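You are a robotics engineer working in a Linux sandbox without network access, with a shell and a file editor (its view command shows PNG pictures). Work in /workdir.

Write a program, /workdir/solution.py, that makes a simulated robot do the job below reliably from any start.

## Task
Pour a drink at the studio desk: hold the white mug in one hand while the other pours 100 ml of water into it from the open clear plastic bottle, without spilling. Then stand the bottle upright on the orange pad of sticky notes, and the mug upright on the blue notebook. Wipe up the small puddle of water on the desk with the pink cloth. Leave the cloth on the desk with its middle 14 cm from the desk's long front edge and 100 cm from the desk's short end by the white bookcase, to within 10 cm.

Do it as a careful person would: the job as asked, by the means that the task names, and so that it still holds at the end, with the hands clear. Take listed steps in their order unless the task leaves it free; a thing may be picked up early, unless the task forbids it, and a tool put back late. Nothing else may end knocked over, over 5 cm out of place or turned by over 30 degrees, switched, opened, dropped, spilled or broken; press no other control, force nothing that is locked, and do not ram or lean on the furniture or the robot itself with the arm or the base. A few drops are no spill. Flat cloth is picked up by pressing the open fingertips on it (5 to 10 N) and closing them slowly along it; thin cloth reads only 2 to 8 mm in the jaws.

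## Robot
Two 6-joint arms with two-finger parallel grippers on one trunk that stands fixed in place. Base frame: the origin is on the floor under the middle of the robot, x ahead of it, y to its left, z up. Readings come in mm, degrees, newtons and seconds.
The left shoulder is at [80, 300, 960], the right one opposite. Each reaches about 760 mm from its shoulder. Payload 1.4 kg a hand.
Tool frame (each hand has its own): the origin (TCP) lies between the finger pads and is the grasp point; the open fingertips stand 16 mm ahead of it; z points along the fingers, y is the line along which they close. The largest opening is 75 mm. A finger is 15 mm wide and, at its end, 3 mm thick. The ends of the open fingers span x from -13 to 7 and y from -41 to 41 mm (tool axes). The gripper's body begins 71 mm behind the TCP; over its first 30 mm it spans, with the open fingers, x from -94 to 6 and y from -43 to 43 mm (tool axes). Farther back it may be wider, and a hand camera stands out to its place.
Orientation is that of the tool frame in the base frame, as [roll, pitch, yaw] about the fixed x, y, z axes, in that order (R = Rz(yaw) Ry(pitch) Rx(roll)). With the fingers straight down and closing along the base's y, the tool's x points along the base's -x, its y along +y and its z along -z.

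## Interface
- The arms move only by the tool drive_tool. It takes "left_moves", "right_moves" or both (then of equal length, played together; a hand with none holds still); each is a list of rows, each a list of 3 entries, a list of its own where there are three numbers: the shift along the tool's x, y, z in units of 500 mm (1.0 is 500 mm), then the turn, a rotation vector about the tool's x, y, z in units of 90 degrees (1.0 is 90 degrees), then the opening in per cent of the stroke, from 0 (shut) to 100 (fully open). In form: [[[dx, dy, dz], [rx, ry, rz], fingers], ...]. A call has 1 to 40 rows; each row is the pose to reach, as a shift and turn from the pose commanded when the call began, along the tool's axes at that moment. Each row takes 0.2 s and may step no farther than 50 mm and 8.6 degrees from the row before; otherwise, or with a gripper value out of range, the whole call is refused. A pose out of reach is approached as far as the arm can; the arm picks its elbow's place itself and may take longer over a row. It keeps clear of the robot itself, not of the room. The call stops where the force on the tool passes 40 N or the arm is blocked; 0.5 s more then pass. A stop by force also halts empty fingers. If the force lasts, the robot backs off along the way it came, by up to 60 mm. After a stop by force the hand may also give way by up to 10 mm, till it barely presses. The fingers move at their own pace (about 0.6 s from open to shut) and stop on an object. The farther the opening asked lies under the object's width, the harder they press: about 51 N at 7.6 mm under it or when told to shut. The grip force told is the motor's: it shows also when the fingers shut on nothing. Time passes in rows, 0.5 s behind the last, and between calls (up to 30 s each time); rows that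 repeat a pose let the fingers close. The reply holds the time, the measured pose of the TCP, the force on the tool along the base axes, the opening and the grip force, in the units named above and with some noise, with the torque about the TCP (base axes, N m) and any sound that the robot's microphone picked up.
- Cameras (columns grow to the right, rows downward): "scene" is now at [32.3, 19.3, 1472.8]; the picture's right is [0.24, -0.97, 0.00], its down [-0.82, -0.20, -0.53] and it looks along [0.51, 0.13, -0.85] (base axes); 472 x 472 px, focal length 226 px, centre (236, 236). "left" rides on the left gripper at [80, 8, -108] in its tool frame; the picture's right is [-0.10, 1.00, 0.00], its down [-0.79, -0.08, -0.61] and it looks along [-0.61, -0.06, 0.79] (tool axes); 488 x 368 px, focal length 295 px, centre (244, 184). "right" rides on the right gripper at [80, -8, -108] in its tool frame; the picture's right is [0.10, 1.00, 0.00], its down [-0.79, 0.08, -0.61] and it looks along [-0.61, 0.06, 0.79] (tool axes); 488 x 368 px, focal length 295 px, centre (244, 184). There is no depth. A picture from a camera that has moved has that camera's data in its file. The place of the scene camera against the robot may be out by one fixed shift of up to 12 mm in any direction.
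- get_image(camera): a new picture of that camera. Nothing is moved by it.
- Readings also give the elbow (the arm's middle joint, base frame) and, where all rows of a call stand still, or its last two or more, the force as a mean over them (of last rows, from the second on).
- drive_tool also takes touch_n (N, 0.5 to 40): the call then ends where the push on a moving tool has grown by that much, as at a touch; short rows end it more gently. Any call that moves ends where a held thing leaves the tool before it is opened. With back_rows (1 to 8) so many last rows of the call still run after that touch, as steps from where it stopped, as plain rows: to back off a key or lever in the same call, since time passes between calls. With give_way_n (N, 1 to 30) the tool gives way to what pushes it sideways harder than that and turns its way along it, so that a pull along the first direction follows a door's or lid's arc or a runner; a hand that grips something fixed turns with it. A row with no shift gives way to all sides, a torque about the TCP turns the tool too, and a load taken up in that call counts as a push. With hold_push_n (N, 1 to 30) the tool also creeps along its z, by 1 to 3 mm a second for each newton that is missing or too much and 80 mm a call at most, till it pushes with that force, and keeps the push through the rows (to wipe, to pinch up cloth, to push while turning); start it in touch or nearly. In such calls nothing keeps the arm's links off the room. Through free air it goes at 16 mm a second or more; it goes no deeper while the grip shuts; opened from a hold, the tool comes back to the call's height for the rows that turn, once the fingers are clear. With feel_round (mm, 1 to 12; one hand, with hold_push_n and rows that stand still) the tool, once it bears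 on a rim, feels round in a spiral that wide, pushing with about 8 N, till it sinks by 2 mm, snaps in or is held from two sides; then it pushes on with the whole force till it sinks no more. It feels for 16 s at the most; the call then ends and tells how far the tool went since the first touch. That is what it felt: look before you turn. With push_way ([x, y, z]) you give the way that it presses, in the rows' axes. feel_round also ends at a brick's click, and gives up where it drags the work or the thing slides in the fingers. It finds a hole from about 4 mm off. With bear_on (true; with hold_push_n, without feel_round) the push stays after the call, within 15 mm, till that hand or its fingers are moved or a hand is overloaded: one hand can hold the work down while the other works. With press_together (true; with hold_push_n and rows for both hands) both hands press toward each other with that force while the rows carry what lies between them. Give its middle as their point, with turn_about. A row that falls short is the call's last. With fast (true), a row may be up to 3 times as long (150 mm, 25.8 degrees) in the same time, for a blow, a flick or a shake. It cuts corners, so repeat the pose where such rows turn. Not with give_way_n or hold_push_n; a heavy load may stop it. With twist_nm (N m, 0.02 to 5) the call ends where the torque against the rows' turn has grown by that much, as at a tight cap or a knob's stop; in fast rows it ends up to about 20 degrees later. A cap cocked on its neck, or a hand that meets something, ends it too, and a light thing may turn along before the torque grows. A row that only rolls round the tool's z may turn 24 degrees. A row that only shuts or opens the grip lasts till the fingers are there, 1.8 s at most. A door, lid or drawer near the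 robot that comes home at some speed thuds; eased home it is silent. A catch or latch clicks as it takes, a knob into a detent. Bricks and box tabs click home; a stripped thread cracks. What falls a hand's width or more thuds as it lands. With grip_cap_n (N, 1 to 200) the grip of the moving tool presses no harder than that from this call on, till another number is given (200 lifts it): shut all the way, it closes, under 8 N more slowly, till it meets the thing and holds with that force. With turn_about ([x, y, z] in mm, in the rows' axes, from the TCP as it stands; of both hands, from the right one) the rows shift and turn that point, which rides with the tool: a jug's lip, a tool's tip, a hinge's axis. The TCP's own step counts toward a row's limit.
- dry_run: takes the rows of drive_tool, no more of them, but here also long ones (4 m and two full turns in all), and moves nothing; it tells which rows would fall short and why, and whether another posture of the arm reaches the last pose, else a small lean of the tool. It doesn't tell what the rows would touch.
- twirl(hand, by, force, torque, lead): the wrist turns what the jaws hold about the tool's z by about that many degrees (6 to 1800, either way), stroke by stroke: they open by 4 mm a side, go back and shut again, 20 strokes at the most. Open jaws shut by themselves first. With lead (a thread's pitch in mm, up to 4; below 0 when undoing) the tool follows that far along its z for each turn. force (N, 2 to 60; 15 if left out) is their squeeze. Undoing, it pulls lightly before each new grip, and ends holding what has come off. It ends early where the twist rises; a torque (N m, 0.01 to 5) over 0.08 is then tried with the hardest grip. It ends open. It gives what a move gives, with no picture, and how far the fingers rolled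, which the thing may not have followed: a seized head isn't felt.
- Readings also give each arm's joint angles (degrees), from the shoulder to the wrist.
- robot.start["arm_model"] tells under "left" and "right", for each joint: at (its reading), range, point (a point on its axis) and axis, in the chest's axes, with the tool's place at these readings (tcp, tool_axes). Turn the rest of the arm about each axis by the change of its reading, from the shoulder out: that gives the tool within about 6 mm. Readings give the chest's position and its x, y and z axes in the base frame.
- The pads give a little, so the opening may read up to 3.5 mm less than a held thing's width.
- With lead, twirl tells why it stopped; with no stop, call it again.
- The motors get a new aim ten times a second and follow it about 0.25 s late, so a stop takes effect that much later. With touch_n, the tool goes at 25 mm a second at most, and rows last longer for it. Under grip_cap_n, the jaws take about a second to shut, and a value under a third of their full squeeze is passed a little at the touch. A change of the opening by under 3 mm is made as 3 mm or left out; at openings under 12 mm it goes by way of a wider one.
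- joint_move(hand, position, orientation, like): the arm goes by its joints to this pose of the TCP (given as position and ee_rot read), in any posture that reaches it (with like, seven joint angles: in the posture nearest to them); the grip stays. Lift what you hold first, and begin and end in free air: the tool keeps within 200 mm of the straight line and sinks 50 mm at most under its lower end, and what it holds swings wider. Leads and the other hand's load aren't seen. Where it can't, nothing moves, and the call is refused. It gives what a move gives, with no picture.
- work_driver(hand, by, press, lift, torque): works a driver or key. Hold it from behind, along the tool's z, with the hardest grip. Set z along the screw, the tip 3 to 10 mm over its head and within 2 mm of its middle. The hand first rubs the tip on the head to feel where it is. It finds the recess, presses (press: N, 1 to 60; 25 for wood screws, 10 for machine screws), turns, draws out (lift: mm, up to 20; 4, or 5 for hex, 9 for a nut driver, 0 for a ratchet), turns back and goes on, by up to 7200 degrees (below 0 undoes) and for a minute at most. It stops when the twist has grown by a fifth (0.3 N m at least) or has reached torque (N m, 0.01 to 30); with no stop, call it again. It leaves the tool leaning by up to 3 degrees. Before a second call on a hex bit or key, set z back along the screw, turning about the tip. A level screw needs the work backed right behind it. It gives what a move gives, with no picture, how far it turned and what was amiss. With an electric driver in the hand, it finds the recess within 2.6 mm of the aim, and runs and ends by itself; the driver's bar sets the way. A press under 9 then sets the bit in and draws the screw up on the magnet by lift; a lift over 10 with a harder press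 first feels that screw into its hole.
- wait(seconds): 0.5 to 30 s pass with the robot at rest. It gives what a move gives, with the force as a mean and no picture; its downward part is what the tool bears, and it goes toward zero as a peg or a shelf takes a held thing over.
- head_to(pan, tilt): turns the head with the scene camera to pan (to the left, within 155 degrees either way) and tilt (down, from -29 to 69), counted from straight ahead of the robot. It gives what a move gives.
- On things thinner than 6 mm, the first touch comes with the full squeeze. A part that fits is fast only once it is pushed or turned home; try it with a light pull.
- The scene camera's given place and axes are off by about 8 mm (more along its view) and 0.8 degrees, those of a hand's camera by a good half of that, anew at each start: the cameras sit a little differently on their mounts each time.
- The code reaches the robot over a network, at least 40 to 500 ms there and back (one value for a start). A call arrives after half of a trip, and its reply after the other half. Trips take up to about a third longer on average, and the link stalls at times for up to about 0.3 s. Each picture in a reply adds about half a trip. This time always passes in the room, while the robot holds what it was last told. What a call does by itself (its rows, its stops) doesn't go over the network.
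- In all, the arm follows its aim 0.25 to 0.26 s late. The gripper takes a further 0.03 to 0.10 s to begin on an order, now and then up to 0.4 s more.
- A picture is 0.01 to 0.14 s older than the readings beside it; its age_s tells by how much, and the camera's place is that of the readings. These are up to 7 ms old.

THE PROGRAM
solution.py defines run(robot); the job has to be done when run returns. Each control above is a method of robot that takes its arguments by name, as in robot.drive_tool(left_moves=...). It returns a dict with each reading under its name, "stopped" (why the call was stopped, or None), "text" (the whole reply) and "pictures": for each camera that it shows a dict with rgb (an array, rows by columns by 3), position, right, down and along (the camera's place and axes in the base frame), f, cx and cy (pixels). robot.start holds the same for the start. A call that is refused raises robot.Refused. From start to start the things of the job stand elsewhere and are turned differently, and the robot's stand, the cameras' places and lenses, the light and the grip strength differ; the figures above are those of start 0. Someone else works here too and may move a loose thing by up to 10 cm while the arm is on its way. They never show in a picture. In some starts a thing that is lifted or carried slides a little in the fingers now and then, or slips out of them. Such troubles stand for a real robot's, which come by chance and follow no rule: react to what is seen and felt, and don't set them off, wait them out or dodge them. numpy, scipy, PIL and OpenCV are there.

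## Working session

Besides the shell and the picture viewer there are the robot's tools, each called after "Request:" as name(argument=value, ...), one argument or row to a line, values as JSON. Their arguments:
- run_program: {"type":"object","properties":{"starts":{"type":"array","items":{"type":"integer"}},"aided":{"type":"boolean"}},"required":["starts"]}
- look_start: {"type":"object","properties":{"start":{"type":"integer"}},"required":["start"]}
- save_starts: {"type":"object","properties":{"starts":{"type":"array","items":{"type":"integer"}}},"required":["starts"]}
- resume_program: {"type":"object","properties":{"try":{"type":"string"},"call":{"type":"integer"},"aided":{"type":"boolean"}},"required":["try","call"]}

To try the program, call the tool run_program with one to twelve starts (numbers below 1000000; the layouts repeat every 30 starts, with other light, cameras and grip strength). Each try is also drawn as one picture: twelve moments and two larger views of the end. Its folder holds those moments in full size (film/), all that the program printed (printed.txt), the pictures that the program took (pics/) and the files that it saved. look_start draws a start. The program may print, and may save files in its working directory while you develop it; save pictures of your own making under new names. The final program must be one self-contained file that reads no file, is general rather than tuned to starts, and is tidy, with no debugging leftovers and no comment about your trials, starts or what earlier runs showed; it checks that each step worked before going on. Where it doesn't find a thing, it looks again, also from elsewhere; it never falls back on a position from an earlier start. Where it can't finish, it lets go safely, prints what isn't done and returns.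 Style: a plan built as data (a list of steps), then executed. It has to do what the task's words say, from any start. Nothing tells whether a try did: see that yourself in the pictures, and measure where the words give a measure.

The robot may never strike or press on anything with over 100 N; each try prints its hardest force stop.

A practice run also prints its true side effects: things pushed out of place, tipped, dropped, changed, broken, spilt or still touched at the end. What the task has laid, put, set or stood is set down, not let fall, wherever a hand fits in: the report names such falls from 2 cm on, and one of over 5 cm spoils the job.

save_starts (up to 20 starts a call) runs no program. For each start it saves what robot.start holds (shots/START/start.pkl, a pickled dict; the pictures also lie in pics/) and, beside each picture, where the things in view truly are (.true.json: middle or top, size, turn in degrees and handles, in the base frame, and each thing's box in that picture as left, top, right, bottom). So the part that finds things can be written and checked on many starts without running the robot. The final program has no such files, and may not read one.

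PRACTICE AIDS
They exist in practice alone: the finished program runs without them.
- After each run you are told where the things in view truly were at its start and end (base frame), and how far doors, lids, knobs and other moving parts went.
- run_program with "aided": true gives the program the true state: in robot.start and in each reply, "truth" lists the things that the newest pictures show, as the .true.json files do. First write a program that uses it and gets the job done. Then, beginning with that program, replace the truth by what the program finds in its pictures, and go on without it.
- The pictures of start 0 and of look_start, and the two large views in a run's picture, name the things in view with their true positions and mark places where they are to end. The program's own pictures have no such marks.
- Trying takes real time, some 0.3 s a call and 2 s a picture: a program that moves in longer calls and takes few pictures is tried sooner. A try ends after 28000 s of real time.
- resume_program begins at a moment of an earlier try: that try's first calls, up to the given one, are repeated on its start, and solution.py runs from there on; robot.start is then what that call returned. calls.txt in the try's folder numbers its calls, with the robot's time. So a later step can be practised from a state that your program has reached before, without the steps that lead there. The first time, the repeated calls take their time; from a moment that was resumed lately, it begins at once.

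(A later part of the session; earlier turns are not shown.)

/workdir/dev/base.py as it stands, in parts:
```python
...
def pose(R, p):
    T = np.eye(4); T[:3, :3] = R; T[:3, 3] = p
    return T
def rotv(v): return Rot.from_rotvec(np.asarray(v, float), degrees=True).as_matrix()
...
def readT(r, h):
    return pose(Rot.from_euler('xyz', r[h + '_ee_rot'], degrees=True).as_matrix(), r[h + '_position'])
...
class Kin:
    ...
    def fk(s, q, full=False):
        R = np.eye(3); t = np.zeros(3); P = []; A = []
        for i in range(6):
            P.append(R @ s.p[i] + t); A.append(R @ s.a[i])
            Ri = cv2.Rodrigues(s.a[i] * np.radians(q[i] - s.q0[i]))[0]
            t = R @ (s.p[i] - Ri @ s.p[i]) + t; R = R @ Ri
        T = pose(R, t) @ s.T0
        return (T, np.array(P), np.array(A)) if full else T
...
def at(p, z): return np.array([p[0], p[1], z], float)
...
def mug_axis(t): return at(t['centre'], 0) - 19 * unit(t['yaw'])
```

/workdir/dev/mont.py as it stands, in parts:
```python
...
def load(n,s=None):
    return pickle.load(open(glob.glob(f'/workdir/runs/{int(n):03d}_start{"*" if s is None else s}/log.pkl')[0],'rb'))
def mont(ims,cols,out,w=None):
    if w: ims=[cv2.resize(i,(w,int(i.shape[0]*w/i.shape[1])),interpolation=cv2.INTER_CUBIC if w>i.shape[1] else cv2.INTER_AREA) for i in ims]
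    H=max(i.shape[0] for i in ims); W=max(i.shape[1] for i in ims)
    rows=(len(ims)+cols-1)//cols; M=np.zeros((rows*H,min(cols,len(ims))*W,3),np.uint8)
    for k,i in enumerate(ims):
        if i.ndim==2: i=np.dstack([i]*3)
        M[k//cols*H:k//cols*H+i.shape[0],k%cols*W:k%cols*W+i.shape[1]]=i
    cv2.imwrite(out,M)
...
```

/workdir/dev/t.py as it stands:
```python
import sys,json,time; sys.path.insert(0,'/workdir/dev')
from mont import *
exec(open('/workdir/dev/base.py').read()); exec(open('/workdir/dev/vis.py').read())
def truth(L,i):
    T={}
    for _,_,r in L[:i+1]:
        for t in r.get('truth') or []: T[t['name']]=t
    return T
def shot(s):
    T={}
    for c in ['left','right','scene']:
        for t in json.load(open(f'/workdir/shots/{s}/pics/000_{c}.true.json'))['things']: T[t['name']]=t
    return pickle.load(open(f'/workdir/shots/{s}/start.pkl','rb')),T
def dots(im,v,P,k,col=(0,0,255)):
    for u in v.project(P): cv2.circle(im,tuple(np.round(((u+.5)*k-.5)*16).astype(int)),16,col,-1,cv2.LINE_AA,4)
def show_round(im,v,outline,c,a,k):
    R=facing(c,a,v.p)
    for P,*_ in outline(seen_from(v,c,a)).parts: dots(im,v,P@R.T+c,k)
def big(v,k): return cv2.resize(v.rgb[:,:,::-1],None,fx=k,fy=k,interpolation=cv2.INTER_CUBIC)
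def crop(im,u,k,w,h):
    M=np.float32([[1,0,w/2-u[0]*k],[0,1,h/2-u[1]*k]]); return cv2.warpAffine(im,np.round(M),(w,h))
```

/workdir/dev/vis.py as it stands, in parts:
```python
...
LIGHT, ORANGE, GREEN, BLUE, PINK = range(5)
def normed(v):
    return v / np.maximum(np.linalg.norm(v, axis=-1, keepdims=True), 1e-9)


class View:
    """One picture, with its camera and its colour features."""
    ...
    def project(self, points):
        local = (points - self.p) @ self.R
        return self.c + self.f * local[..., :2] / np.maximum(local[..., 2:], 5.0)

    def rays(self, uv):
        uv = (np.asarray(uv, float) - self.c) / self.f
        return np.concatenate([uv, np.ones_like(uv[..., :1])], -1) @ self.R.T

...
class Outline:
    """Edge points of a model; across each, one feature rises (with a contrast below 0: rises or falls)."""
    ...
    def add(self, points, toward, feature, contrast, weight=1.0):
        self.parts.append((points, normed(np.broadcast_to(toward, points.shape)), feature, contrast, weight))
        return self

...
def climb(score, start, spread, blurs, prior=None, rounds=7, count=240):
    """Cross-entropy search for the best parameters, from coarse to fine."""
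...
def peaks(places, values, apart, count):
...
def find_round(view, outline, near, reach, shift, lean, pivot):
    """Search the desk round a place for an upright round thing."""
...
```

View /workdir/v/m2.png

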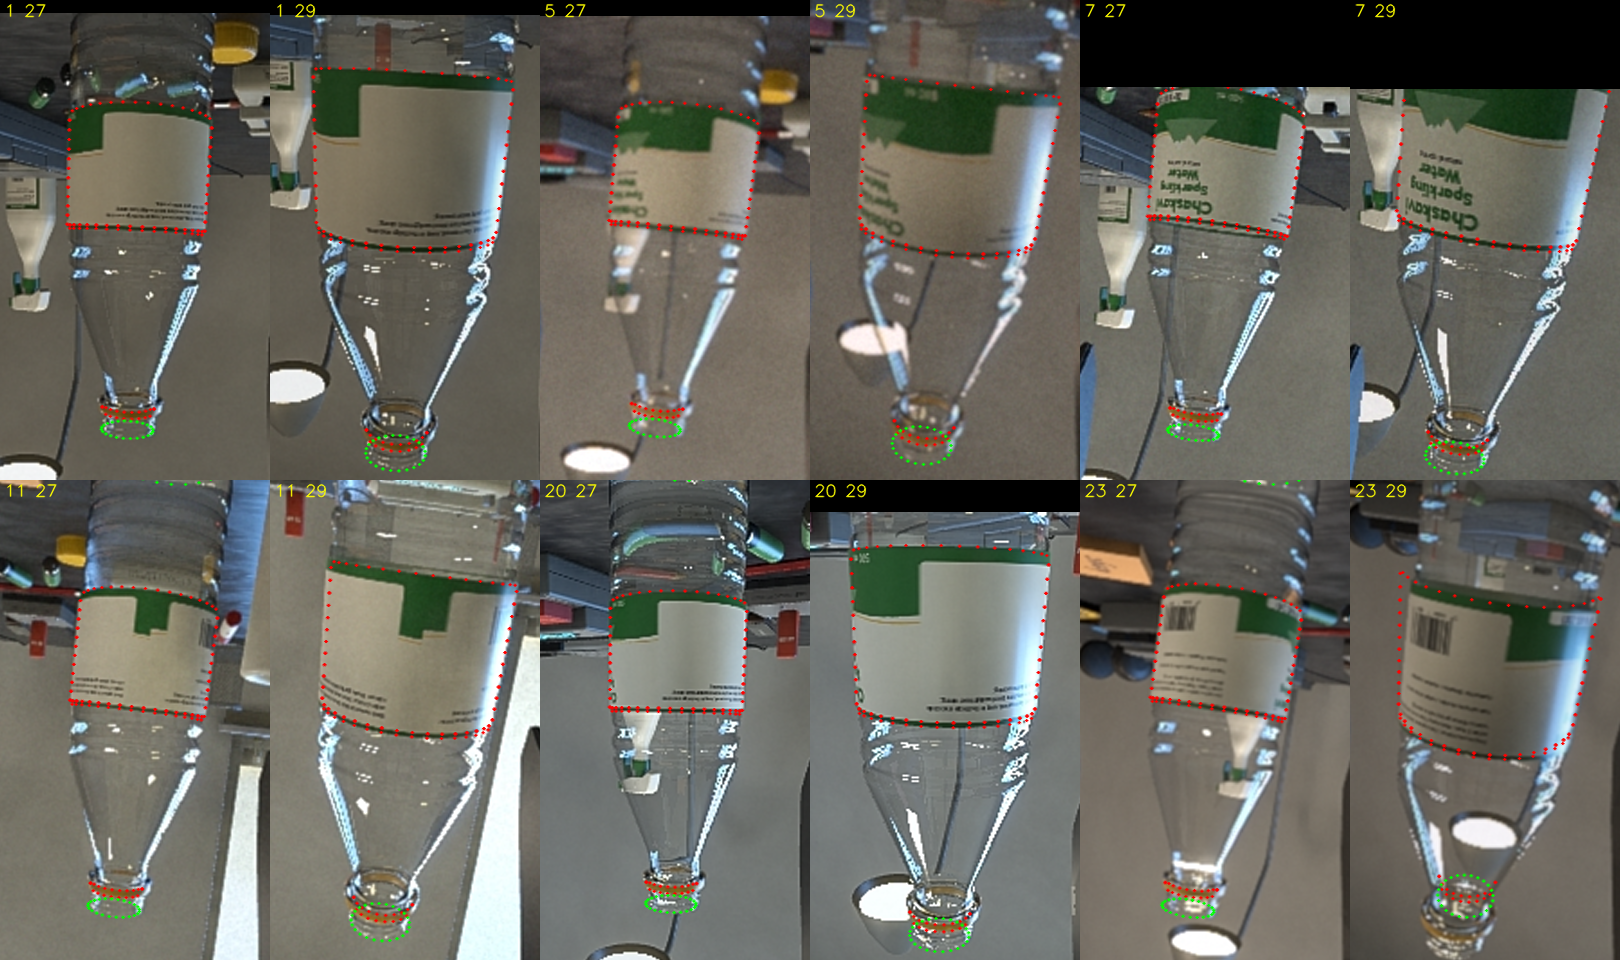

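Request:
run_program(
  starts=[5,20,7],
  aided=true,
)

```text
start 5: the program ran to its end; ended at 296 s after 147 calls; force stops 0; side effects: none; picture: runs/005_start5/film.png
truly, at the start (base frame, mm): mug middle [394.0, -42.0, 797.0], turned -141.0 degrees; water bottle middle [581.0, -140.0, 856.0], turned -21.0 degrees; sticky notes middle [725.0, -317.0, 755.0], turned -109.0 degrees; blue notebook middle [289.0, 152.0, 758.0], turned 114.0 degrees; pink microfibre cloth middle [481.0, 558.0, 756.0], its own corners [[393.0, 487.0, 752.0], [403.0, 483.0, 754.0], [404.0, 483.0, 757.0], [399.0, 498.0, 763.0]], 28% lying open; desk side leaf top [750.0, -269.0, 750.0], turned -45.0 degrees; ratchet screwdriver middle [259.0, 363.0, 768.0], turned -123.0 degrees; notebook cover middle [289.0, 152.0, 767.0], turned to -0.0 degrees (shut 0.0, open 178.0); bit case lid middle [255.0, 445.0, 763.0], turned to -0.0 degrees (shut 0.0, open 150.0); bit case middle [255.0, 445.0, 756.0], turned -72.0 degrees; knob controller middle [199.0, 583.0, 832.0], turned -46.0 degrees; controller stand middle [207.0, 586.0, 820.0], turned -45.0 degrees; lid middle [693.0, -42.0, 756.0], turned -45.0 degrees; marker pen middle [792.0, 226.0, 759.0], turned 43.0 degrees; battery charger middle [735.0, 57.0, 765.0], turned -45.0 degrees
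truly, at the end (base frame, mm): mug middle [394.0, -42.0, 797.0], turned -141.0 degrees; water bottle middle [581.0, -140.0, 856.0], turned -21.0 degrees; sticky notes middle [725.0, -317.0, 755.0], turned -109.0 degrees; blue notebook middle [289.0, 152.0, 758.0], turned 114.0 degrees; pink microfibre cloth middle [481.0, 558.0, 756.0], its own corners [[393.0, 487.0, 752.0], [403.0, 483.0, 754.0], [404.0, 483.0, 757.0], [399.0, 498.0, 763.0]], 28% lying open; desk side leaf top [750.0, -269.0, 750.0], turned -45.0 degrees; bit case lid middle [255.0, 445.0, 763.0], turned to -0.0 degrees (shut 0.0, open 150.0); knob controller middle [199.0, 583.0, 832.0], turned -46.0 degrees; bit case middle [255.0, 445.0, 756.0], turned -72.0 degrees; ratchet screwdriver middle [259.0, 363.0, 768.0], turned -123.0 degrees; controller cord middle [421.0, 645.0, 778.0]; hub plug middle [151.0, 695.0, 864.0], turned 45.0 degrees; notebook cover middle [289.0, 152.0, 767.0], turned to -0.0 degrees (shut 0.0, open 178.0); backslash key middle [90.0, 716.0, 855.0], slid to -0.0 (shut 0.0, open 1.0); delete key middle [98.0, 731.0, 864.0], slid to -0.0 (shut 0.0, open 1.0); enter key middle [73.0, 709.0, 847.0], slid to -0.0 (shut 0.0, open 1.0)
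truly, parts that move: notebook cover turns from 0 (shut) to 178 (open) degrees: -0 at the start, -0 to -0 on the way, -0 at the end; bit case lid turns from 0 (shut) to 150 (open) degrees: -0 at the start, -0 to -0 on the way, -0 at the end; backslash key slides from 0 (shut) to 1 (open) mm: -0 at the start, -0 to -0 on the way, -0 at the end; delete key slides from 0 (shut) to 1 (open) mm: -0 at the start, -0 to -0 on the way, -0 at the end; enter key slides from 0 (shut) to 1 (open) mm: -0 at the start, -0 to -0 on the way, -0 at the end; charger switch slides from 0 (shut) to 10 (open) mm: 0 at the start, 0 to 0 on the way, 0 at the end; fourth encoder knob turns from -140 (shut) to 140 (open) degrees: -0 at the start, -0 to -0 on the way, -0 at the end; eighth encoder knob turns from -140 (shut) to 140 (open) degrees: -0 at the start, -0 to -0 on the way, -0 at the end
UNREACH  left 9.135937487917326 [-25.   17.4  73.   88.   90.   -0. ]
UNREACH  right 9.074005392334442 [-35.   17.4  73.   88.   90.    0. ]

start 20: the program ran to its end; ended at 293 s after 147 calls; force stops 0; side effects: none; picture: runs/005_start20/film.png
truly, at the start (base frame, mm): mug middle [483.0, 20.0, 797.0], turned 107.0 degrees; water bottle middle [760.0, -84.0, 856.0], turned 12.0 degrees; sticky notes middle [612.0, -190.0, 755.0], turned -64.0 degrees; blue notebook middle [358.0, 196.0, 758.0], turned 107.0 degrees; pink microfibre cloth middle [516.0, 594.0, 756.0], its own corners [[428.0, 523.0, 752.0], [438.0, 519.0, 754.0], [440.0, 519.0, 757.0], [434.0, 533.0, 763.0]], 28% lying open; desk side leaf top [785.0, -233.0, 750.0], turned -45.0 degrees; notebook cover middle [358.0, 197.0, 767.0], turned to -0.0 degrees (shut 0.0, open 178.0); ratchet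 screwdriver middle [295.0, 398.0, 768.0], turned -123.0 degrees; bit case lid middle [290.0, 481.0, 763.0], turned to -0.0 degrees (shut 0.0, open 150.0); knob controller middle [234.0, 618.0, 832.0], turned -46.0 degrees; controller stand middle [242.0, 621.0, 820.0], turned -45.0 degrees; battery charger middle [771.0, 92.0, 765.0], turned -45.0 degrees
truly, at the end (base frame, mm): mug middle [483.0, 20.0, 797.0], turned 107.0 degrees; water bottle middle [760.0, -84.0, 856.0], turned 12.0 degrees; sticky notes middle [612.0, -190.0, 755.0], turned -64.0 degrees; blue notebook middle [358.0, 196.0, 758.0], turned 107.0 degrees; pink microfibre cloth middle [516.0, 594.0, 756.0], its own corners [[428.0, 523.0, 752.0], [438.0, 519.0, 754.0], [440.0, 519.0, 757.0], [434.0, 533.0, 763.0]], 28% lying open; desk side leaf top [785.0, -233.0, 750.0], turned -45.0 degrees; bit case lid middle [290.0, 481.0, 763.0], turned to -0.0 degrees (shut 0.0, open 150.0); ratchet screwdriver middle [295.0, 398.0, 768.0], turned -123.0 degrees; knob controller middle [234.0, 618.0, 832.0], turned -46.0 degrees; notebook cover middle [358.0, 197.0, 767.0], turned to -0.0 degrees (shut 0.0, open 178.0); controller cord middle [457.0, 680.0, 778.0]; delete key middle [133.0, 766.0, 864.0], slid to -0.0 (shut 0.0, open 1.0); enter key middle [108.0, 744.0, 847.0], slid to -0.0 (shut 0.0, open 1.0); second shift key middle [93.0, 736.0, 838.0], slid to -0.0 (shut 0.0, open 1.0)
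truly, parts that move: notebook cover turns from 0 (shut) to 178 (open) degrees: -0 at the start, -0 to -0 on the way, -0 at the end; bit case lid turns from 0 (shut) to 150 (open) degrees: -0 at the start, -0 to -0 on the way, -0 at the end; delete key slides from 0 (shut) to 1 (open) mm: -0 at the start, -0 to -0 on the way, -0 at the end; enter key slides from 0 (shut) to 1 (open) mm: -0 at the start, -0 to -0 on the way, -0 at the end; second shift key slides from 0 (shut) to 1 (open) mm: -0 at the start, -0 to -0 on the way, -0 at the end; charger switch slides from 0 (shut) to 10 (open) mm: 0 at the start, 0 to 0 on the way, 0 at the end; fourteenth encoder knob turns from -140 (shut) to 140 (open) degrees: -0 at the start, -0 to -0 on the way, -0 at the end; thirteenth encoder knob turns from -140 (shut) to 140 (open) degrees: -0 at the start, -0 to -0 on the way, -0 at the end
UNREACH  left 8.648783063425515 [-25.   17.3  73.1  88.   90.   -0. ]
UNREACH  right 8.699463651152442 [-35.   17.3  73.1  88.   90.   -0. ]

start 7: the program ran to its end; ended at 296 s after 147 calls; force stops 0; side effects: none; picture: runs/005_start7/film.png
truly, at the start (base frame, mm): mug middle [582.0, 22.0, 797.0], turned -48.0 degrees; water bottle middle [637.0, -88.0, 856.0], turned -36.0 degrees; sticky notes middle [568.0, -217.0, 755.0], turned 47.0 degrees; blue notebook middle [276.0, 116.0, 758.0], turned 68.0 degrees; pink microfibre cloth middle [481.0, 558.0, 756.0], its own corners [[393.0, 487.0, 752.0], [403.0, 483.0, 754.0], [404.0, 483.0, 757.0], [399.0, 498.0, 763.0]], 28% lying open; desk side leaf top [750.0, -269.0, 750.0], turned -45.0 degrees; ratchet screwdriver middle [259.0, 363.0, 768.0], turned -123.0 degrees; bit case lid middle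 [255.0, 445.0, 763.0], turned to -0.0 degrees (shut 0.0, open 150.0); bit case middle [255.0, 445.0, 756.0], turned -72.0 degrees; notebook cover middle [276.0, 116.0, 767.0], turned to -0.0 degrees (shut 0.0, open 178.0); knob controller middle [199.0, 583.0, 832.0], turned -46.0 degrees; controller stand middle [207.0, 586.0, 820.0], turned -45.0 degrees; lid middle [693.0, -42.0, 756.0], turned -45.0 degrees; marker pen middle [792.0, 226.0, 759.0], turned 43.0 degrees; battery charger middle [735.0, 57.0, 765.0], turned -45.0 degrees; charger switch middle [723.0, 13.0, 775.0], slid to 0.0 (shut 0.0, open 10.0)
truly, at the end (base frame, mm): mug middle [582.0, 22.0, 797.0], turned -48.0 degrees; water bottle middle [637.0, -88.0, 856.0], turned -36.0 degrees; sticky notes middle [568.0, -217.0, 755.0], turned 47.0 degrees; blue notebook middle [276.0, 116.0, 758.0], turned 68.0 degrees; pink microfibre cloth middle [481.0, 558.0, 756.0], its own corners [[393.0, 487.0, 752.0], [403.0, 483.0, 754.0], [404.0, 483.0, 757.0], [399.0, 498.0, 763.0]], 28% lying open; desk side leaf top [750.0, -269.0, 750.0], turned -45.0 degrees; bit case lid middle [255.0, 445.0, 763.0], turned to -0.0 degrees (shut 0.0, open 150.0); bit case middle [255.0, 445.0, 756.0], turned -72.0 degrees; knob controller middle [199.0, 583.0, 832.0], turned -46.0 degrees; ratchet screwdriver middle [259.0, 363.0, 768.0], turned -123.0 degrees; controller cord middle [421.0, 645.0, 778.0]; hub plug middle [151.0, 695.0, 864.0], turned 45.0 degrees; notebook cover middle [276.0, 116.0, 767.0], turned to -0.0 degrees (shut 0.0, open 178.0); backslash key middle [90.0, 716.0, 855.0], slid to -0.0 (shut 0.0, open 1.0); delete key middle [98.0, 731.0, 864.0], slid to -0.0 (shut 0.0, open 1.0); enter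 key middle [73.0, 709.0, 847.0], slid to -0.0 (shut 0.0, open 1.0)
truly, parts that move: bit case lid turns from 0 (shut) to 150 (open) degrees: -0 at the start, -0 to -0 on the way, -0 at the end; notebook cover turns from 0 (shut) to 178 (open) degrees: -0 at the start, -0 to -0 on the way, -0 at the end; charger switch slides from 0 (shut) to 10 (open) mm: 0 at the start, 0 to 0 on the way, 0 at the end; backslash key slides from 0 (shut) to 1 (open) mm: -0 at the start, -0 to -0 on the way, -0 at the end; delete key slides from 0 (shut) to 1 (open) mm: -0 at the start, -0 to -0 on the way, -0 at the end; enter key slides from 0 (shut) to 1 (open) mm: -0 at the start, -0 to -0 on the way, -0 at the end; twelfth encoder knob turns from -140 (shut) to 140 (open) degrees: -0 at the start, -0 to -0 on the way, -0 at the end; seventh encoder knob turns from -140 (shut) to 140 (open) degrees: -0 at the start, -0 to -0 on the way, -0 at the end
UNREACH  left 8.900125703231511 [-25.   17.3  73.1  88.   90.    0. ]
UNREACH  right 9.063443995953422 [-35.   17.4  73.   88.   90.   -0. ]
```

```bash
cd /workdir; sed -i 's/^LABEL = .*/LABEL = (65.2, 114.5)/; s/^RING_R, RING = .*/RING_R, RING = 13.2, (198.5, 202.0)/' dev/vis.py; cat > dev/cal1.py <<'E'
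exec(open('/workdir/dev/t.py').read())
O={}
for s in (5,7,20):
    L=load(5,s)
    for i,(n,kw,r) in enumerate(L):
        if n=='get_image:cal':
            h=kw['camera']; v=View(r['pictures'][h]); m=at(mug_axis(truth(L,i)['mug']),845)
            c,a,sc=max([find_round(v,mug_outline,m+[0,0,dz],50,[8,8,12],6,-40) for dz in (-15,15)],key=lambda f:f[2])
            rr=L[i-1][2]; q=np.array(rr[h+'_joint angles'])[[0,1,3,4,5,6]]; qp=np.array([x for x in L[:i-2] if h+'_position' in x[2]][-1][2][h+'_joint angles'])[[0,1,3,4,5,6]]
            O.setdefault((s,h),[]).append(dict(q=q,dq=q-qp,T=readT(rr,h),c=c,a=a,sc=sc,m=m,cam=pose(v.R,v.p),start=L[0][2]))
pickle.dump(O,open('/workdir/v/cal.pkl','wb'))
E
python3 dev/cal1.py; cat > dev/cal2.py <<'E'
exec(open('/workdir/dev/t.py').read())
from scipy.optimize import least_squares
O=pickle.load(open('/workdir/v/cal.pkl','rb'))
for (s,h),D in O.items():
    D=[d for d in D if d['sc']>0.7]; k=Kin(D[0]['start'],h)
    for d in D:
        Ti=np.linalg.inv(d['T']); d['ct']=Ti[:3,:3]@d['c']+Ti[:3,3]; d['at']=Ti[:3,:3]@d['a']; d['F0']=np.linalg.inv(k.fk(d['q']))@d['T']
        F,P,A=k.fk(d['q'],True); ms=[(P[2],1.2),((P[2]+P[3])/2,.6),(P[3],.5),(P[4],.4),(F[:3,3]+F[:3,:3]@[-40,0,-90],.7)]
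        d['tau']=np.array([sum(A[j]@np.cross(p-P[j],[0,0,-9.81*w])/1000 for p,w in ms[[0,0,1,3,4,4][j]:]) for j in range(6)])
    def res(x,mode):
        o=[]
        for d in D:
            q=d['q']+x[:6]+(x[12:18]*d['tau'] if mode&1 else 0)+(x[18:24]*np.sign(d['dq']) if mode&2 else 0)+(x[24:30]*np.tanh(d['tau']/.1) if mode&4 else 0)
            T=k.fk(q)@d['F0']@pose(rotv(x[9:12]),x[6:9])
            o.append(np.r_[T[:3,:3]@d['ct']+T[:3,3]-d['m'],3*np.degrees((T[:3,:3]@d['at'])[:2])])
        return np.r_[np.ravel(o),x[:6]/4,x[6:9]/4,x[9:12]/.4,x[12:]/2]
    print(s,h,len(D),'raw',np.sqrt((res(np.zeros(30),0)[:-30].reshape(-1,5)**2).mean(0))/[1,1,1,3,3])
    for mode in (0,1,2,4,7):
        x=least_squares(res,np.zeros(30),args=(mode,),loss='soft_l1',f_scale=2).x
        print('  ',mode,np.sqrt((res(x,mode)[:-30].reshape(-1,5)**2).mean(0))/[1,1,1,3,3],'dq',x[:6],'cam',x[6:9],*( [x[12:18]] if mode&1 else []),*([x[18:24]] if mode&2 else []),*([x[24:]] if mode&4 else []))
E
python3 dev/cal2.py
```

```text
5 left 23 raw [ 5.7 13.4 13.8  3.3  1. ]
   0 [1.2 1.4 2.9 0.6 0.4] dq [ 2.2  0.4  0.9 -3.6  2.5  0. ] cam [  0.   -4.1 -13.2]
   1 [1.1 1.  1.3 0.4 0.5] dq [ 2.2 -1.7  5.2 -4.5  2.5 -0.1] cam [ -0.9  -4.8 -10. ] [-0.   0.2 -0.7  1.4  2.2 -1.9]
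   2 [0.9 1.4 2.8 0.5 0.4] dq [ 2.2  0.4  0.8 -3.5  2.4 -0.1] cam [  0.1  -4.3 -12.6] [-0.1  0.1 -0.   0.  -0.   0.4]
   4 [1.  1.4 3.1 0.5 0.3] dq [ 2.2  0.2  0.6 -2.4  2.5 -0. ] cam [  0.   -4.3 -11.8] [ 0.   0.   0.2 -1.   0.2 -2.8]
   7 [0.8 0.9 1.2 0.4 0.4] dq [ 2.2 -1.4  4.2 -3.3  2.5 -0.2] cam [-0.8 -4.6 -9.3] [-0.   0.2 -0.7  1.3  1.3 -0.2] [-0.1 -0.1 -0.1 -0.  -0.   0.1] [ 0.  -0.3  1.  -1.1  0.2 -1.8]
5 right 16 raw [ 9.1 10.1 15.6  1.2  2.6]
   0 [1.8 2.  1.1 0.4 0.3] dq [ 0.4  1.  -0.9  0.9  1.9  0.8] cam [-0.6 -5.  10.6]
   1 [1.3 1.9 0.7 0.4 0.2] dq [ 0.3  1.  -3.7  1.3  2.   0.5] cam [-0.5 -4.2 14.8] [-0.   0.   0.3  1.4 -0.4  0.4]
   2 [1.6 1.7 1.1 0.4 0.2] dq [ 0.6  1.3 -1.1  1.   1.9  0.9] cam [-1.2 -4.7  9.4] [-0.2 -0.2 -0.2 -0.2  0.  -0.3]
   4 [1.4 1.8 1.  0.5 0.3] dq [ 0.5  0.9 -0.7 -2.7  2.   1. ] cam [-1.4 -4.6 10.4] [ 0.   0.2 -0.2  3.8 -0.4  1.7]
   7 [1.2 1.6 0.6 0.4 0.2] dq [ 0.5  0.8 -3.3 -0.9  2.   0.8] cam [-1.8 -4.2 13.3] [0.  0.  0.4 0.5 1.2 0.1] [-0.2 -0.1 -0.2 -0.2 -0.1 -0.4] [ 0.   0.2 -0.8  2.5 -0.4  0.7]
7 left 24 raw [ 6.6 12.2 12.4  1.9  3.4]
   0 [1.5 3.2 2.5 0.4 0.4] dq [ 0.5  2.2 -1.6  1.7  2.2 -0.4] cam [ 0.7 -3.4 -7.5]
   1 [1.5 3.2 1.5 0.3 0.4] dq [ 0.4  2.4 -5.6  2.3  1.9 -0.6] cam [ 1.1 -3.4 -4.1] [ 0.  -0.   0.6  0.6  0.5  0. ]
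   2 [1.2 2.  2.  0.3 0.4] dq [ 0.5  2.5 -1.9  1.8  2.1 -0.3] cam [ 1.7 -3.8 -8.9] [-0.3 -0.3 -0.2 -0.1 -0.1 -0.1]
   4 [1.5 3.1 2.5 0.4 0.4] dq [ 0.5  1.8 -1.3  1.3  2.1 -0.4] cam [ 0.7 -3.4 -7.8] [-0.   0.4 -0.3  0.4 -0.1  0. ]
   7 [1.1 2.1 1.3 0.3 0.3] dq [ 0.4  2.4 -4.2  1.9  1.9 -0.6] cam [ 2.2 -3.6 -7.3] [ 0.  -0.   0.5  0.3  0.7 -0.1] [-0.3 -0.1 -0.1 -0.  -0.2 -0.2] [-0.   0.6 -1.   0.3 -0.1 -1.6]
7 right 24 raw [ 6.6 20.2 14.1  2.4  1.4]
   0 [1.3 1.3 2.5 0.2 0.4] dq [ 0.4 -0.1  0.5 -2.9 -1.6 -2.4] cam [-2.6  1.  -4.7]
   1 [1.2 1.  0.7 0.3 0.4] dq [ 0.4 -2.2  4.1 -3.8 -1.6 -2.4] cam [-3.7  0.6 -1.3] [-0.   0.1 -0.5  1.   1.  -0.6]
   2 [0.9 0.8 2.2 0.3 0.4] dq [ 0.3 -0.1  0.6 -3.  -1.7 -2.4] cam [-2.5  0.7 -4.8] [-0.1  0.1 -0.   0.  -0.   0.1]
   4 [1.3 1.3 2.6 0.2 0.4] dq [ 0.4 -0.   0.4 -2.3 -1.6 -2.5] cam [-2.6  1.  -4.7] [ 0.  -0.   0.1 -0.6 -0.  -0.4]
   7 [0.6 0.5 0.7 0.2 0.4] dq [ 0.4 -1.7  3.2 -3.1 -1.6 -2.5] cam [-3.   0.2 -2.1] [ 0.   0.2 -0.5  0.9 -0.1 -0.2] [-0.2 -0.  -0.   0.  -0.  -0. ] [-0.  -0.4  0.8 -0.7  0.3 -1.7]
20 left 24 raw [ 5.3 26.7 33.9  5.6  5.1]
   0 [3.8 4.5 4.  0.4 0.4] dq [-0.9  4.7 -4.4  6.5  1.9  2. ] cam [-12.    0.6   6. ]
   1 [3.  4.5 1.4 0.4 0.4] dq [ -1.    6.4 -10.    7.4   1.7   1.9] cam [-11.7   1.5   7.9] [-0.  -0.2  0.9 -0.2 -1.4  0.5]
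   2 [2.  3.1 3.6 0.5 0.4] dq [-0.9  5.1 -4.6  6.3  1.9  2.1] cam [-11.6   1.4   3.6] [-0.4 -0.4 -0.2 -0.1  0.1 -0.3]
   4 [3.6 4.4 4.1 0.4 0.4] dq [-0.9  3.9 -3.6  3.8  1.9  1.9] cam [-12.1   0.6   5.5] [ 0.   0.9 -0.8  2.7 -0.2  0.4]
   7 [1.8 2.8 1.2 0.5 0.4] dq [-0.9  5.6 -8.5  5.8  1.8  2.2] cam [-10.8   2.1   5.4] [ 0.  -0.2  0.8 -0.4  2.7 -0.3] [-0.4 -0.2 -0.1 -0.1  0.1 -0.6] [-0.   1.2 -1.6  1.5 -0.4 -5.7]
20 right 24 raw [6.5 7.1 7.9 2.2 1.3]
   0 [1.1 1.7 1.2 0.3 0.3] dq [-0.2  0.4  0.5 -0.6  0.1  5.1] cam [-6.6  1.2  1.6]
   1 [1.  1.7 0.9 0.3 0.3] dq [-0.1 -0.4  0.1 -0.6  0.2  5.2] cam [-6.9  1.   3.8] [ 0.   0.1  0.1  0.5  0.3 -0.6]
   2 [0.6 1.  1.  0.3 0.2] dq [-0.2  0.5  0.4 -0.6  0.1  5.2] cam [-6.2  1.5  1.6] [-0.2 -0.  -0.1 -0.1 -0.1  0.4]
   4 [1.1 1.7 1.2 0.3 0.2] dq [-0.1  0.3  0.3 -0.6  0.2  5.2] cam [-6.5  1.2  1.8] [-0.   0.1  0.1  0.1 -0.  -1.7]
   7 [0.6 0.9 0.8 0.3 0.2] dq [-0.2 -0.3 -0.2 -0.5  0.1  5.1] cam [-6.3  1.4  3.2] [-0.   0.1  0.1  0.2 -1.5 -0.1] [-0.2 -0.1 -0.  -0.1 -0.   0.2] [-0.  -0.1 -0.  -0.   0.4 -1.3]
```

```bash
cd /workdir; cat > dev/cal3.py <<'E'
exec(open('/workdir/dev/t.py').read())
from scipy.optimize import least_squares
O=pickle.load(open('/workdir/v/cal.pkl','rb'))
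for (s,h),D in O.items():
    D=[d for d in D if d['sc']>0.7]; k=Kin(D[0]['start'],h)
    for d in D:
        Ti=np.linalg.inv(d['T']); d['ct']=Ti[:3,:3]@d['c']+Ti[:3,3]; d['at']=Ti[:3,:3]@d['a']; d['F0']=np.linalg.inv(k.fk(d['q']))@d['T']
    def res(x,mode):
        o=[]
        for d in D:
            q=d['q']+x[:6]+(np.r_[x[18:21],0,0,0]*np.sign(d['dq']) if mode&4 else 0)
            F,P,A=k.fk(q,True)
            T=F@d['F0']@pose(rotv(x[9:12]),x[6:9])
            if mode&1: T[:3,3]+=x[12:15]
            if mode&2: T[:3,3]+=x[15]*normed(P[2]-P[1])+x[16]*normed(P[3]-P[2])+x[17]*normed(P[4]-P[3])
            o.append(np.r_[T[:3,:3]@d['ct']+T[:3,3]-d['m'],3*np.degrees((T[:3,:3]@d['at'])[:2])])
        return np.r_[np.ravel(o),x[:6]/4,x[6:9]/5,x[9:12]/.4,x[12:18]/10,x[18:]]
    print(s,h,len(D),'F0',np.abs([d['F0'][:3,3] for d in D]).max(0))
    for mode in (1,2,5):
        x=least_squares(res,np.zeros(21),args=(mode,),loss='soft_l1',f_scale=2).x
        print('  ',mode,np.sqrt((res(x,mode)[:-21].reshape(-1,5)**2).mean(0))/[1,1,1,3,3],'dq',x[:6],'cam',x[6:9],*( [x[12:15]] if mode&1 else []),*([x[15:18]] if mode&2 else []),*([x[18:]] if mode&4 else []))
# gripper pictures
ims=[]
for s in (1,7):
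    v=View(load(4,s)[29][2]['pictures']['right']); ims.append(big(v,2)[240:])
cv2.imwrite('/workdir/v/m.png',np.hstack(ims))
E
python3 dev/cal3.py
```

```text
5 left 23 F0 [0.7 0.5 0.6]
   1 [1.1 1.6 1.3 0.4 0.3] dq [ 1.8  1.5 -1.3 -2.9  2.4 -0.3] cam [ -1.6  -4.6 -11.7] [-7.6  4.7 -4.2]
   2 [1.  0.7 1.1 0.4 0.3] dq [ 2.1  2.  -1.  -3.8  2.4 -0.2] cam [ -1.4  -4.7 -15.6] [-4.3 -7.7 -1.8]
   5 [0.8 1.3 1.1 0.4 0.3] dq [ 1.9  1.7 -1.2 -3.2  2.4 -0.2] cam [ -1.6  -4.5 -11.8] [-8.2  5.8 -2.6] [-0.2 -0.1 -0.1]
5 right 16 F0 [0.7 0.5 0.5]
   1 [1.2 1.2 1.  0.5 0.3] dq [ 0.3  0.5 -1.6  2.4  1.9  0.8] cam [ 1.5 -4.   3. ] [  6.7   5.4 -11.7]
   2 [1.5 1.7 0.9 0.4 0.3] dq [ 0.1  1.9 -1.2  0.2  1.7  0.5] cam [-1.1 -3.3 15.6] [ -2.3   4.2 -14. ]
   5 [1.  1.  0.8 0.5 0.3] dq [ 0.3  0.7 -2.4  3.   1.9  0.8] cam [ 0.4 -3.3  0.7] [  6.    5.4 -16.8] [-0.2  0.   0. ]
7 left 24 F0 [0.6 0.9 0.5]
   1 [1.1 2.1 1.8 0.3 0.4] dq [ 0.5  0.7 -0.1  2.3  2.  -0.4] cam [ 2.5 -3.6 -9.8] [10.2 -4.9 -3.1]
   2 [1.3 3.2 1.9 0.3 0.4] dq [ 0.4  2.2 -1.3  1.8  2.  -0.6] cam [ 1.8 -3.4 -3.4] [ 2.5  4.6 -6.1]
   5 [0.8 1.5 1.5 0.3 0.4] dq [ 0.4  1.4 -0.5  1.9  2.  -0.5] cam [  3.2  -3.6 -11.5] [ 8.4 -4.  -1.9] [-0.2 -0.1 -0.1]
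7 right 24 F0 [0.6 0.7 0.5]
   1 [1.4 1.6 1.  0.2 0.3] dq [ 0.3  1.4 -0.7 -3.4 -1.5 -2.4] cam [-3.7  0.5 -3.1] [-8.2 -4.2  3.6]
   2 [1.  1.  0.5 0.3 0.3] dq [ 0.4  1.7 -1.5 -3.1 -1.6 -2.4] cam [-5.1  0.7 -3.6] [-1.6 -6.8 -5.4]
   5 [0.6 0.9 0.8 0.2 0.3] dq [ 0.3  2.  -1.1 -3.6 -1.6 -2.4] cam [-2.7  0.1 -4.5] [-8.9 -5.2  4.1] [-0.2  0.  -0. ]
20 left 24 F0 [0.7 0.6 0.6]
   1 [1.  1.9 1.5 0.3 0.4] dq [-0.8  0.8 -2.   8.4  1.7  2. ] cam [-10.2   2.6  -1.4] [ 21.5 -12.4 -17.2]
   2 [2.9 4.7 2.  0.3 0.4] dq [-1.   3.  -2.   6.1  1.7  1.8] cam [-11.3   2.1  12.9] [ 1.7 13.5 -8. ]
   5 [0.8 1.  1.3 0.3 0.4] dq [-0.7  1.3 -2.2  8.   1.8  2.2] cam [-9.9  2.5 -1.5] [ 19.3 -10.9 -14.8] [-0.2 -0.1 -0.1]
20 right 24 F0 [0.6 0.4 0.4]
   1 [1.  1.8 1.2 0.3 0.3] dq [-0.2  0.3 -0.1  0.   0.1  5.2] cam [-6.7  1.1  0.1] [ 0.1  1.  -4.5]
   2 [0.8 1.7 0.9 0.3 0.3] dq [-0.1  1.4 -0.5 -0.7  0.2  5.2] cam [-7.2  0.9  2.6] [-2.5 -0.7 -6.2]
   5 [0.5 1.4 1.  0.3 0.3] dq [-0.2  0.9 -0.5 -0.1  0.1  5.1] cam [-6.6  1.3 -0.2] [-1.2 -1.1 -3.7] [-0.2 -0.   0. ]
```

View /workdir/v/m.png

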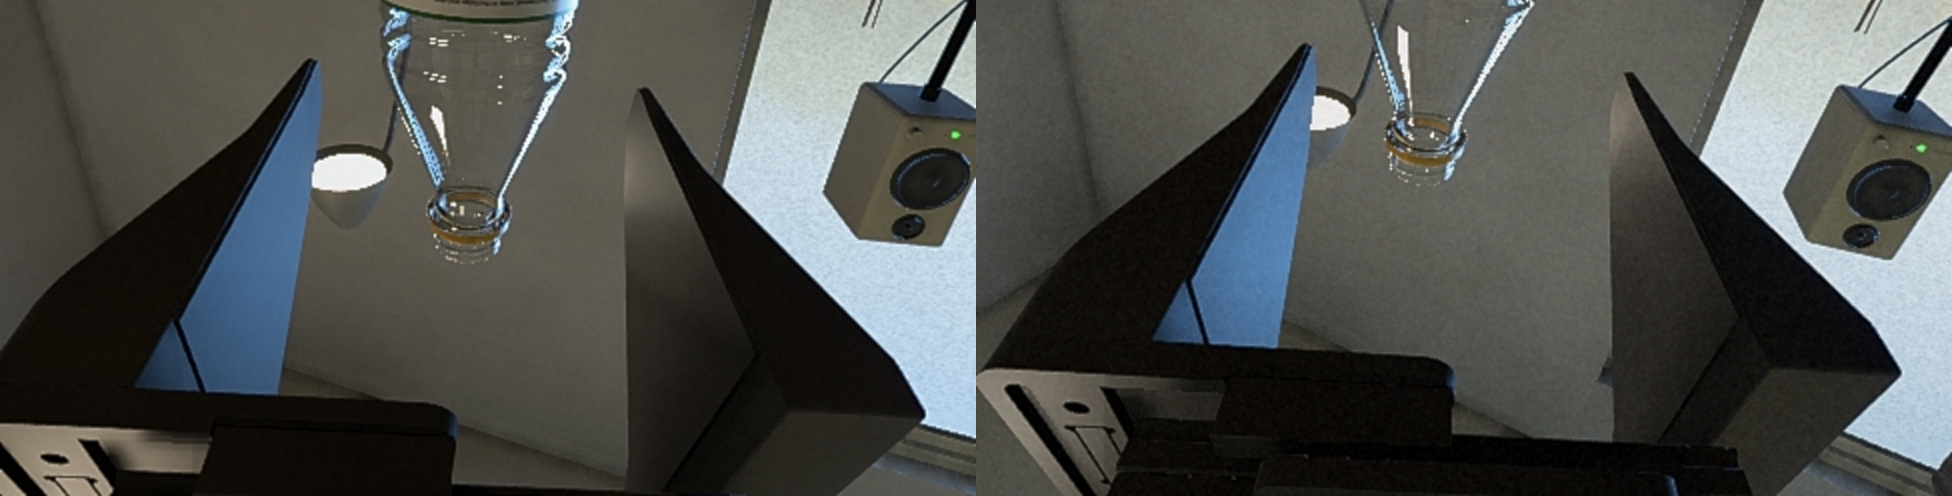

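```bash
cd /workdir
python3 - <<'E'
exec(open('/workdir/dev/t.py').read())
from scipy.optimize import least_squares
# nominal mounts from the data
O=pickle.load(open('/workdir/v/cal.pkl','rb'))
for (s,h),D in O.items():
    M=np.array([np.linalg.inv(d['T'])@d['cam'] for d in D]); print(s,h,M[:,:3,3].mean(0).round(2).tolist(),M[:,:3,3].std(0).round(2).tolist(),Rot.from_matrix(M[:,:3,:3]).mean().as_rotvec(degrees=True).round(2).tolist())
L=load(4,1); pic=L[29][2]['pictures']['right']; v=View(pic); T=readT(L[28][2],'right'); Ti=np.linalg.inv(T)
v.R=Ti[:3,:3]@v.R; v.p=np.array([80,-8,-107.5])
px=lambda x,y:np.array([(x+.5)/2-.5,(y+240.5)/2-.5])
p0=v.p.copy()
def r(t):
    v.p=p0+t; return (v.project(np.array([[3,-38.5,16],[3,38.5,16]]))-[px(311,58),px(643,87)]).ravel()
o=least_squares(r,np.zeros(3)); print(o.x,o.fun); v.p=p0+o.x
for n,a,b in [('tipout',(303,64),(650,93)),('kink',(245,133),(703,170)),('k2',(60,278),(890,358)),('far',(321,88),(627,120)),('crease',(177,320),(757,353))]:
    o=least_squares(lambda P:(v.project(np.array([P*[1,-1,1],P]))-[px(*a),px(*b)]).ravel(),[0,40,0.]); print(n,o.x,o.fun)
for a,y in [((276,392),-37.5),((625,490),37.5),((135,385),-37.5),((321,88),-37.5),((627,120),37.5),((177,320),-37.5),((757,353),37.5)]:
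    d=v.rays(px(*a)); print(a,v.p+d*(y-v.p[1])/d[1])
E
```

```text
5 left [79.14, 7.97, -107.45] [0.55, 0.92, 0.4] [-28.49, -31.33, 91.77]
5 right [80.11, -7.58, -107.49] [0.3, 0.43, 0.17] [-30.61, -27.75, 81.04]
7 left [79.6, 7.53, -107.69] [0.59, 0.6, 0.22] [-28.46, -31.37, 91.7]
7 right [79.68, -8.0, -107.14] [0.22, 0.26, 0.15] [-30.54, -27.69, 81.03]
20 left [79.38, 7.49, -107.66] [0.58, 0.56, 0.25] [-28.38, -31.41, 91.78]
20 right [79.89, -7.6, -107.37] [0.3, 0.26, 0.21] [-30.53, -27.7, 81.16]
[-3.7  2.6  8.2] [-0.   0.4  0.  -0.4]
tipout [ 2.6 39.9 14.1] [-0.   0.2  0.  -0.2]
kink [  5.4  42.9 -15.2] [-0.1  0.8  0.1 -0.8]
k2 [ 26.1  41.1 -64.9] [-0.4  7.8  0.5 -8.5]
far [-6.3 37.1 16.5] [-0.2  1.9  0.2 -2. ]
crease [  4.   40.  -52.9] [-0.   0.2  0.  -0.3]
(276, 392) [-45.4 -37.5 -36.5]
(625, 490) [-59.3  37.5 -47. ]
(135, 385) [ 11.7 -37.5 -65.9]
(321, 88) [ -6.6 -37.5  18.5]
(627, 120) [-7.8 37.5 16.9]
(177, 320) [  9.3 -37.5 -56.2]
(757, 353) [  7.9  37.5 -55.5]
```

```bash
cd /workdir; cat >> dev/vis.py <<'E'


def along(start, end, count):
    return np.linspace(start, end, count, dtype=float)


def finger_outline():
    """The edges of the open fingers, in tool axes."""
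    shape = Outline()
    for side in (np.array([1, 1, 1]), np.array([1, -1, 1])):
        back = np.vstack([along((2.6, 40.2, 13), (5.4, 42.9, -14), 10), along((5.5, 43.6, -18), (6, 53.5, -52), 10)])
        shape.add(back * side, side * (0.3, 1, 0), LIGHT, 0.25)
        shape.add(along((-9, 37.5, 14), (-45, 37.5, -32), 12) * side, side * (0, -1, 0), LIGHT, -0.25, 0.7)
        shape.add(along((2, 38.5, 16), (3, 39, 16), 3) * side, (0, 0, 1), LIGHT, -0.25, 1.0)
    return shape


def fit_fingers(views, tools):
    """Where the fingers truly stand against the camera: a shift in tool axes, and how well it fits."""
    shape = finger_outline()

    def score(x, blur):
        return sum(shape.score(view, np.broadcast_to(T[:3, :3], (len(x), 3, 3)), T[:3, 3] + x @ T[:3, :3].T, blur)
                   for view, T in zip(views, tools)) / len(views)

    places = np.stack(np.meshgrid(*[np.arange(-15, 15.1, 2.5)] * 3), -1).reshape(-1, 3)
    starts = peaks(places, score(places, 2.0), 7, 3)
    return max((climb(score, start, [2, 1.5, 2], (1.5, 0.7)) for start in starts), key=lambda fit: fit[1])
E
python3 - <<'E'
exec(open('/workdir/dev/t.py').read())
A=[];ims=[]
for s in range(24):
    st,T=shot(s)
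    for h in ('left','right'):
        v=View(st['pictures'][h]); H=readT(st,h); x,sc=fit_fingers([v],[H]); A.append([*x,sc])
        if s in (0,1,5,7,11,20): print(s,h,x,round(sc,2))
        if s<3:
            im=big(v,1.2)
            for P,*_ in finger_outline().parts: dots(im,v,(P+x)@H[:3,:3].T+H[:3,3],1.2)
            ims.append(im[130:400])
A=np.array(A); print(A.mean(0),A.std(0),A.min(0),A.max(0))
mont(ims,3,'/workdir/v/m.png')
for s in (1,5,7,11,20):
    L=load(4,s); o=[]
    for i,h in [(5,'left'),(9,'left'),(13,'left'),(17,'left'),(25,'right'),(29,'right')]:
        x,sc=fit_fingers([View(L[i][2]['pictures'][h])],[readT(L[i-1][2],h)]); o.append(f'{x}{sc:.2f}')
    print(s,*o)
E
```

```text
0 left [-4.3  4.6  6.6] 0.54
0 right [2.3 3.7 9.2] 0.41
1 left [2.2 1.1 0.4] 0.39
1 right [ 2.6 -2.6 -5.6] 0.5
5 left [-0.6  4.   7.4] 0.5
5 right [-15.7  -1.5  21.8] 0.4
7 left [-4.2  3.5  7.9] 0.56
7 right [3.6 1.  0.8] 0.47
11 left [-3.2  1.4  0.9] 0.44
11 right [ 1.6 -3.2 -0.8] 0.49
20 left [ 8.9 -3.8 -3.8] 0.57
20 right [ 5.2 -0.9 -3.4] 0.51
[ 0.5 -0.8  5.6  0.5] [ 8.5  4.6 12.7  0.1] [-28.5 -12.5  -9.4   0.3] [12.8  8.2 48.7  0.6]
1 [2.  1.2 0.8]0.64 [ 1.6 -0.2  1. ]0.33 [ 2.6  0.7 -0.9]0.59 [ 2.   1.8 -0.9]0.49 [ 2.6 -1.9 -3.1]0.58 [ 3.6 -2.2 -6.4]0.74
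5 [-0.7  4.   7.7]0.49 [-7.5  5.3 -1.7]0.27 [-0.6  4.8  8.1]0.57 [-0.   3.1  8.3]0.61 [-1.4  4.  -5.1]0.38 [ 1.4  4.4 -6.3]0.69
7 [-3.7  4.1  8. ]0.46 [-23.    5.7  12.5]0.24 [-3.9  2.8  6.7]0.51 [-4.6  4.6  6.7]0.63 [3.9 0.3 0.8]0.65 [4.9 0.6 0.4]0.83
11 [-2.7  0.3  0.3]0.60 [-2.9  1.9  2.2]0.35 [-2.4  1.6  0.9]0.57 [-2.5 -0.2  0.8]0.59 [ 2.1 -3.1 -2.6]0.67 [ 1.7 -3.5 -2.4]0.79
20 [ 9.  -4.8 -3.5]0.56 [-15.    1.7  11.4]0.25 [ 8.5 -3.7 -3.8]0.58 [ 9.7 -3.5 -2.4]0.54 [ 6.1 -0.6 -3.5]0.53 [ 6.9 -0.5 -4.9]0.76
```

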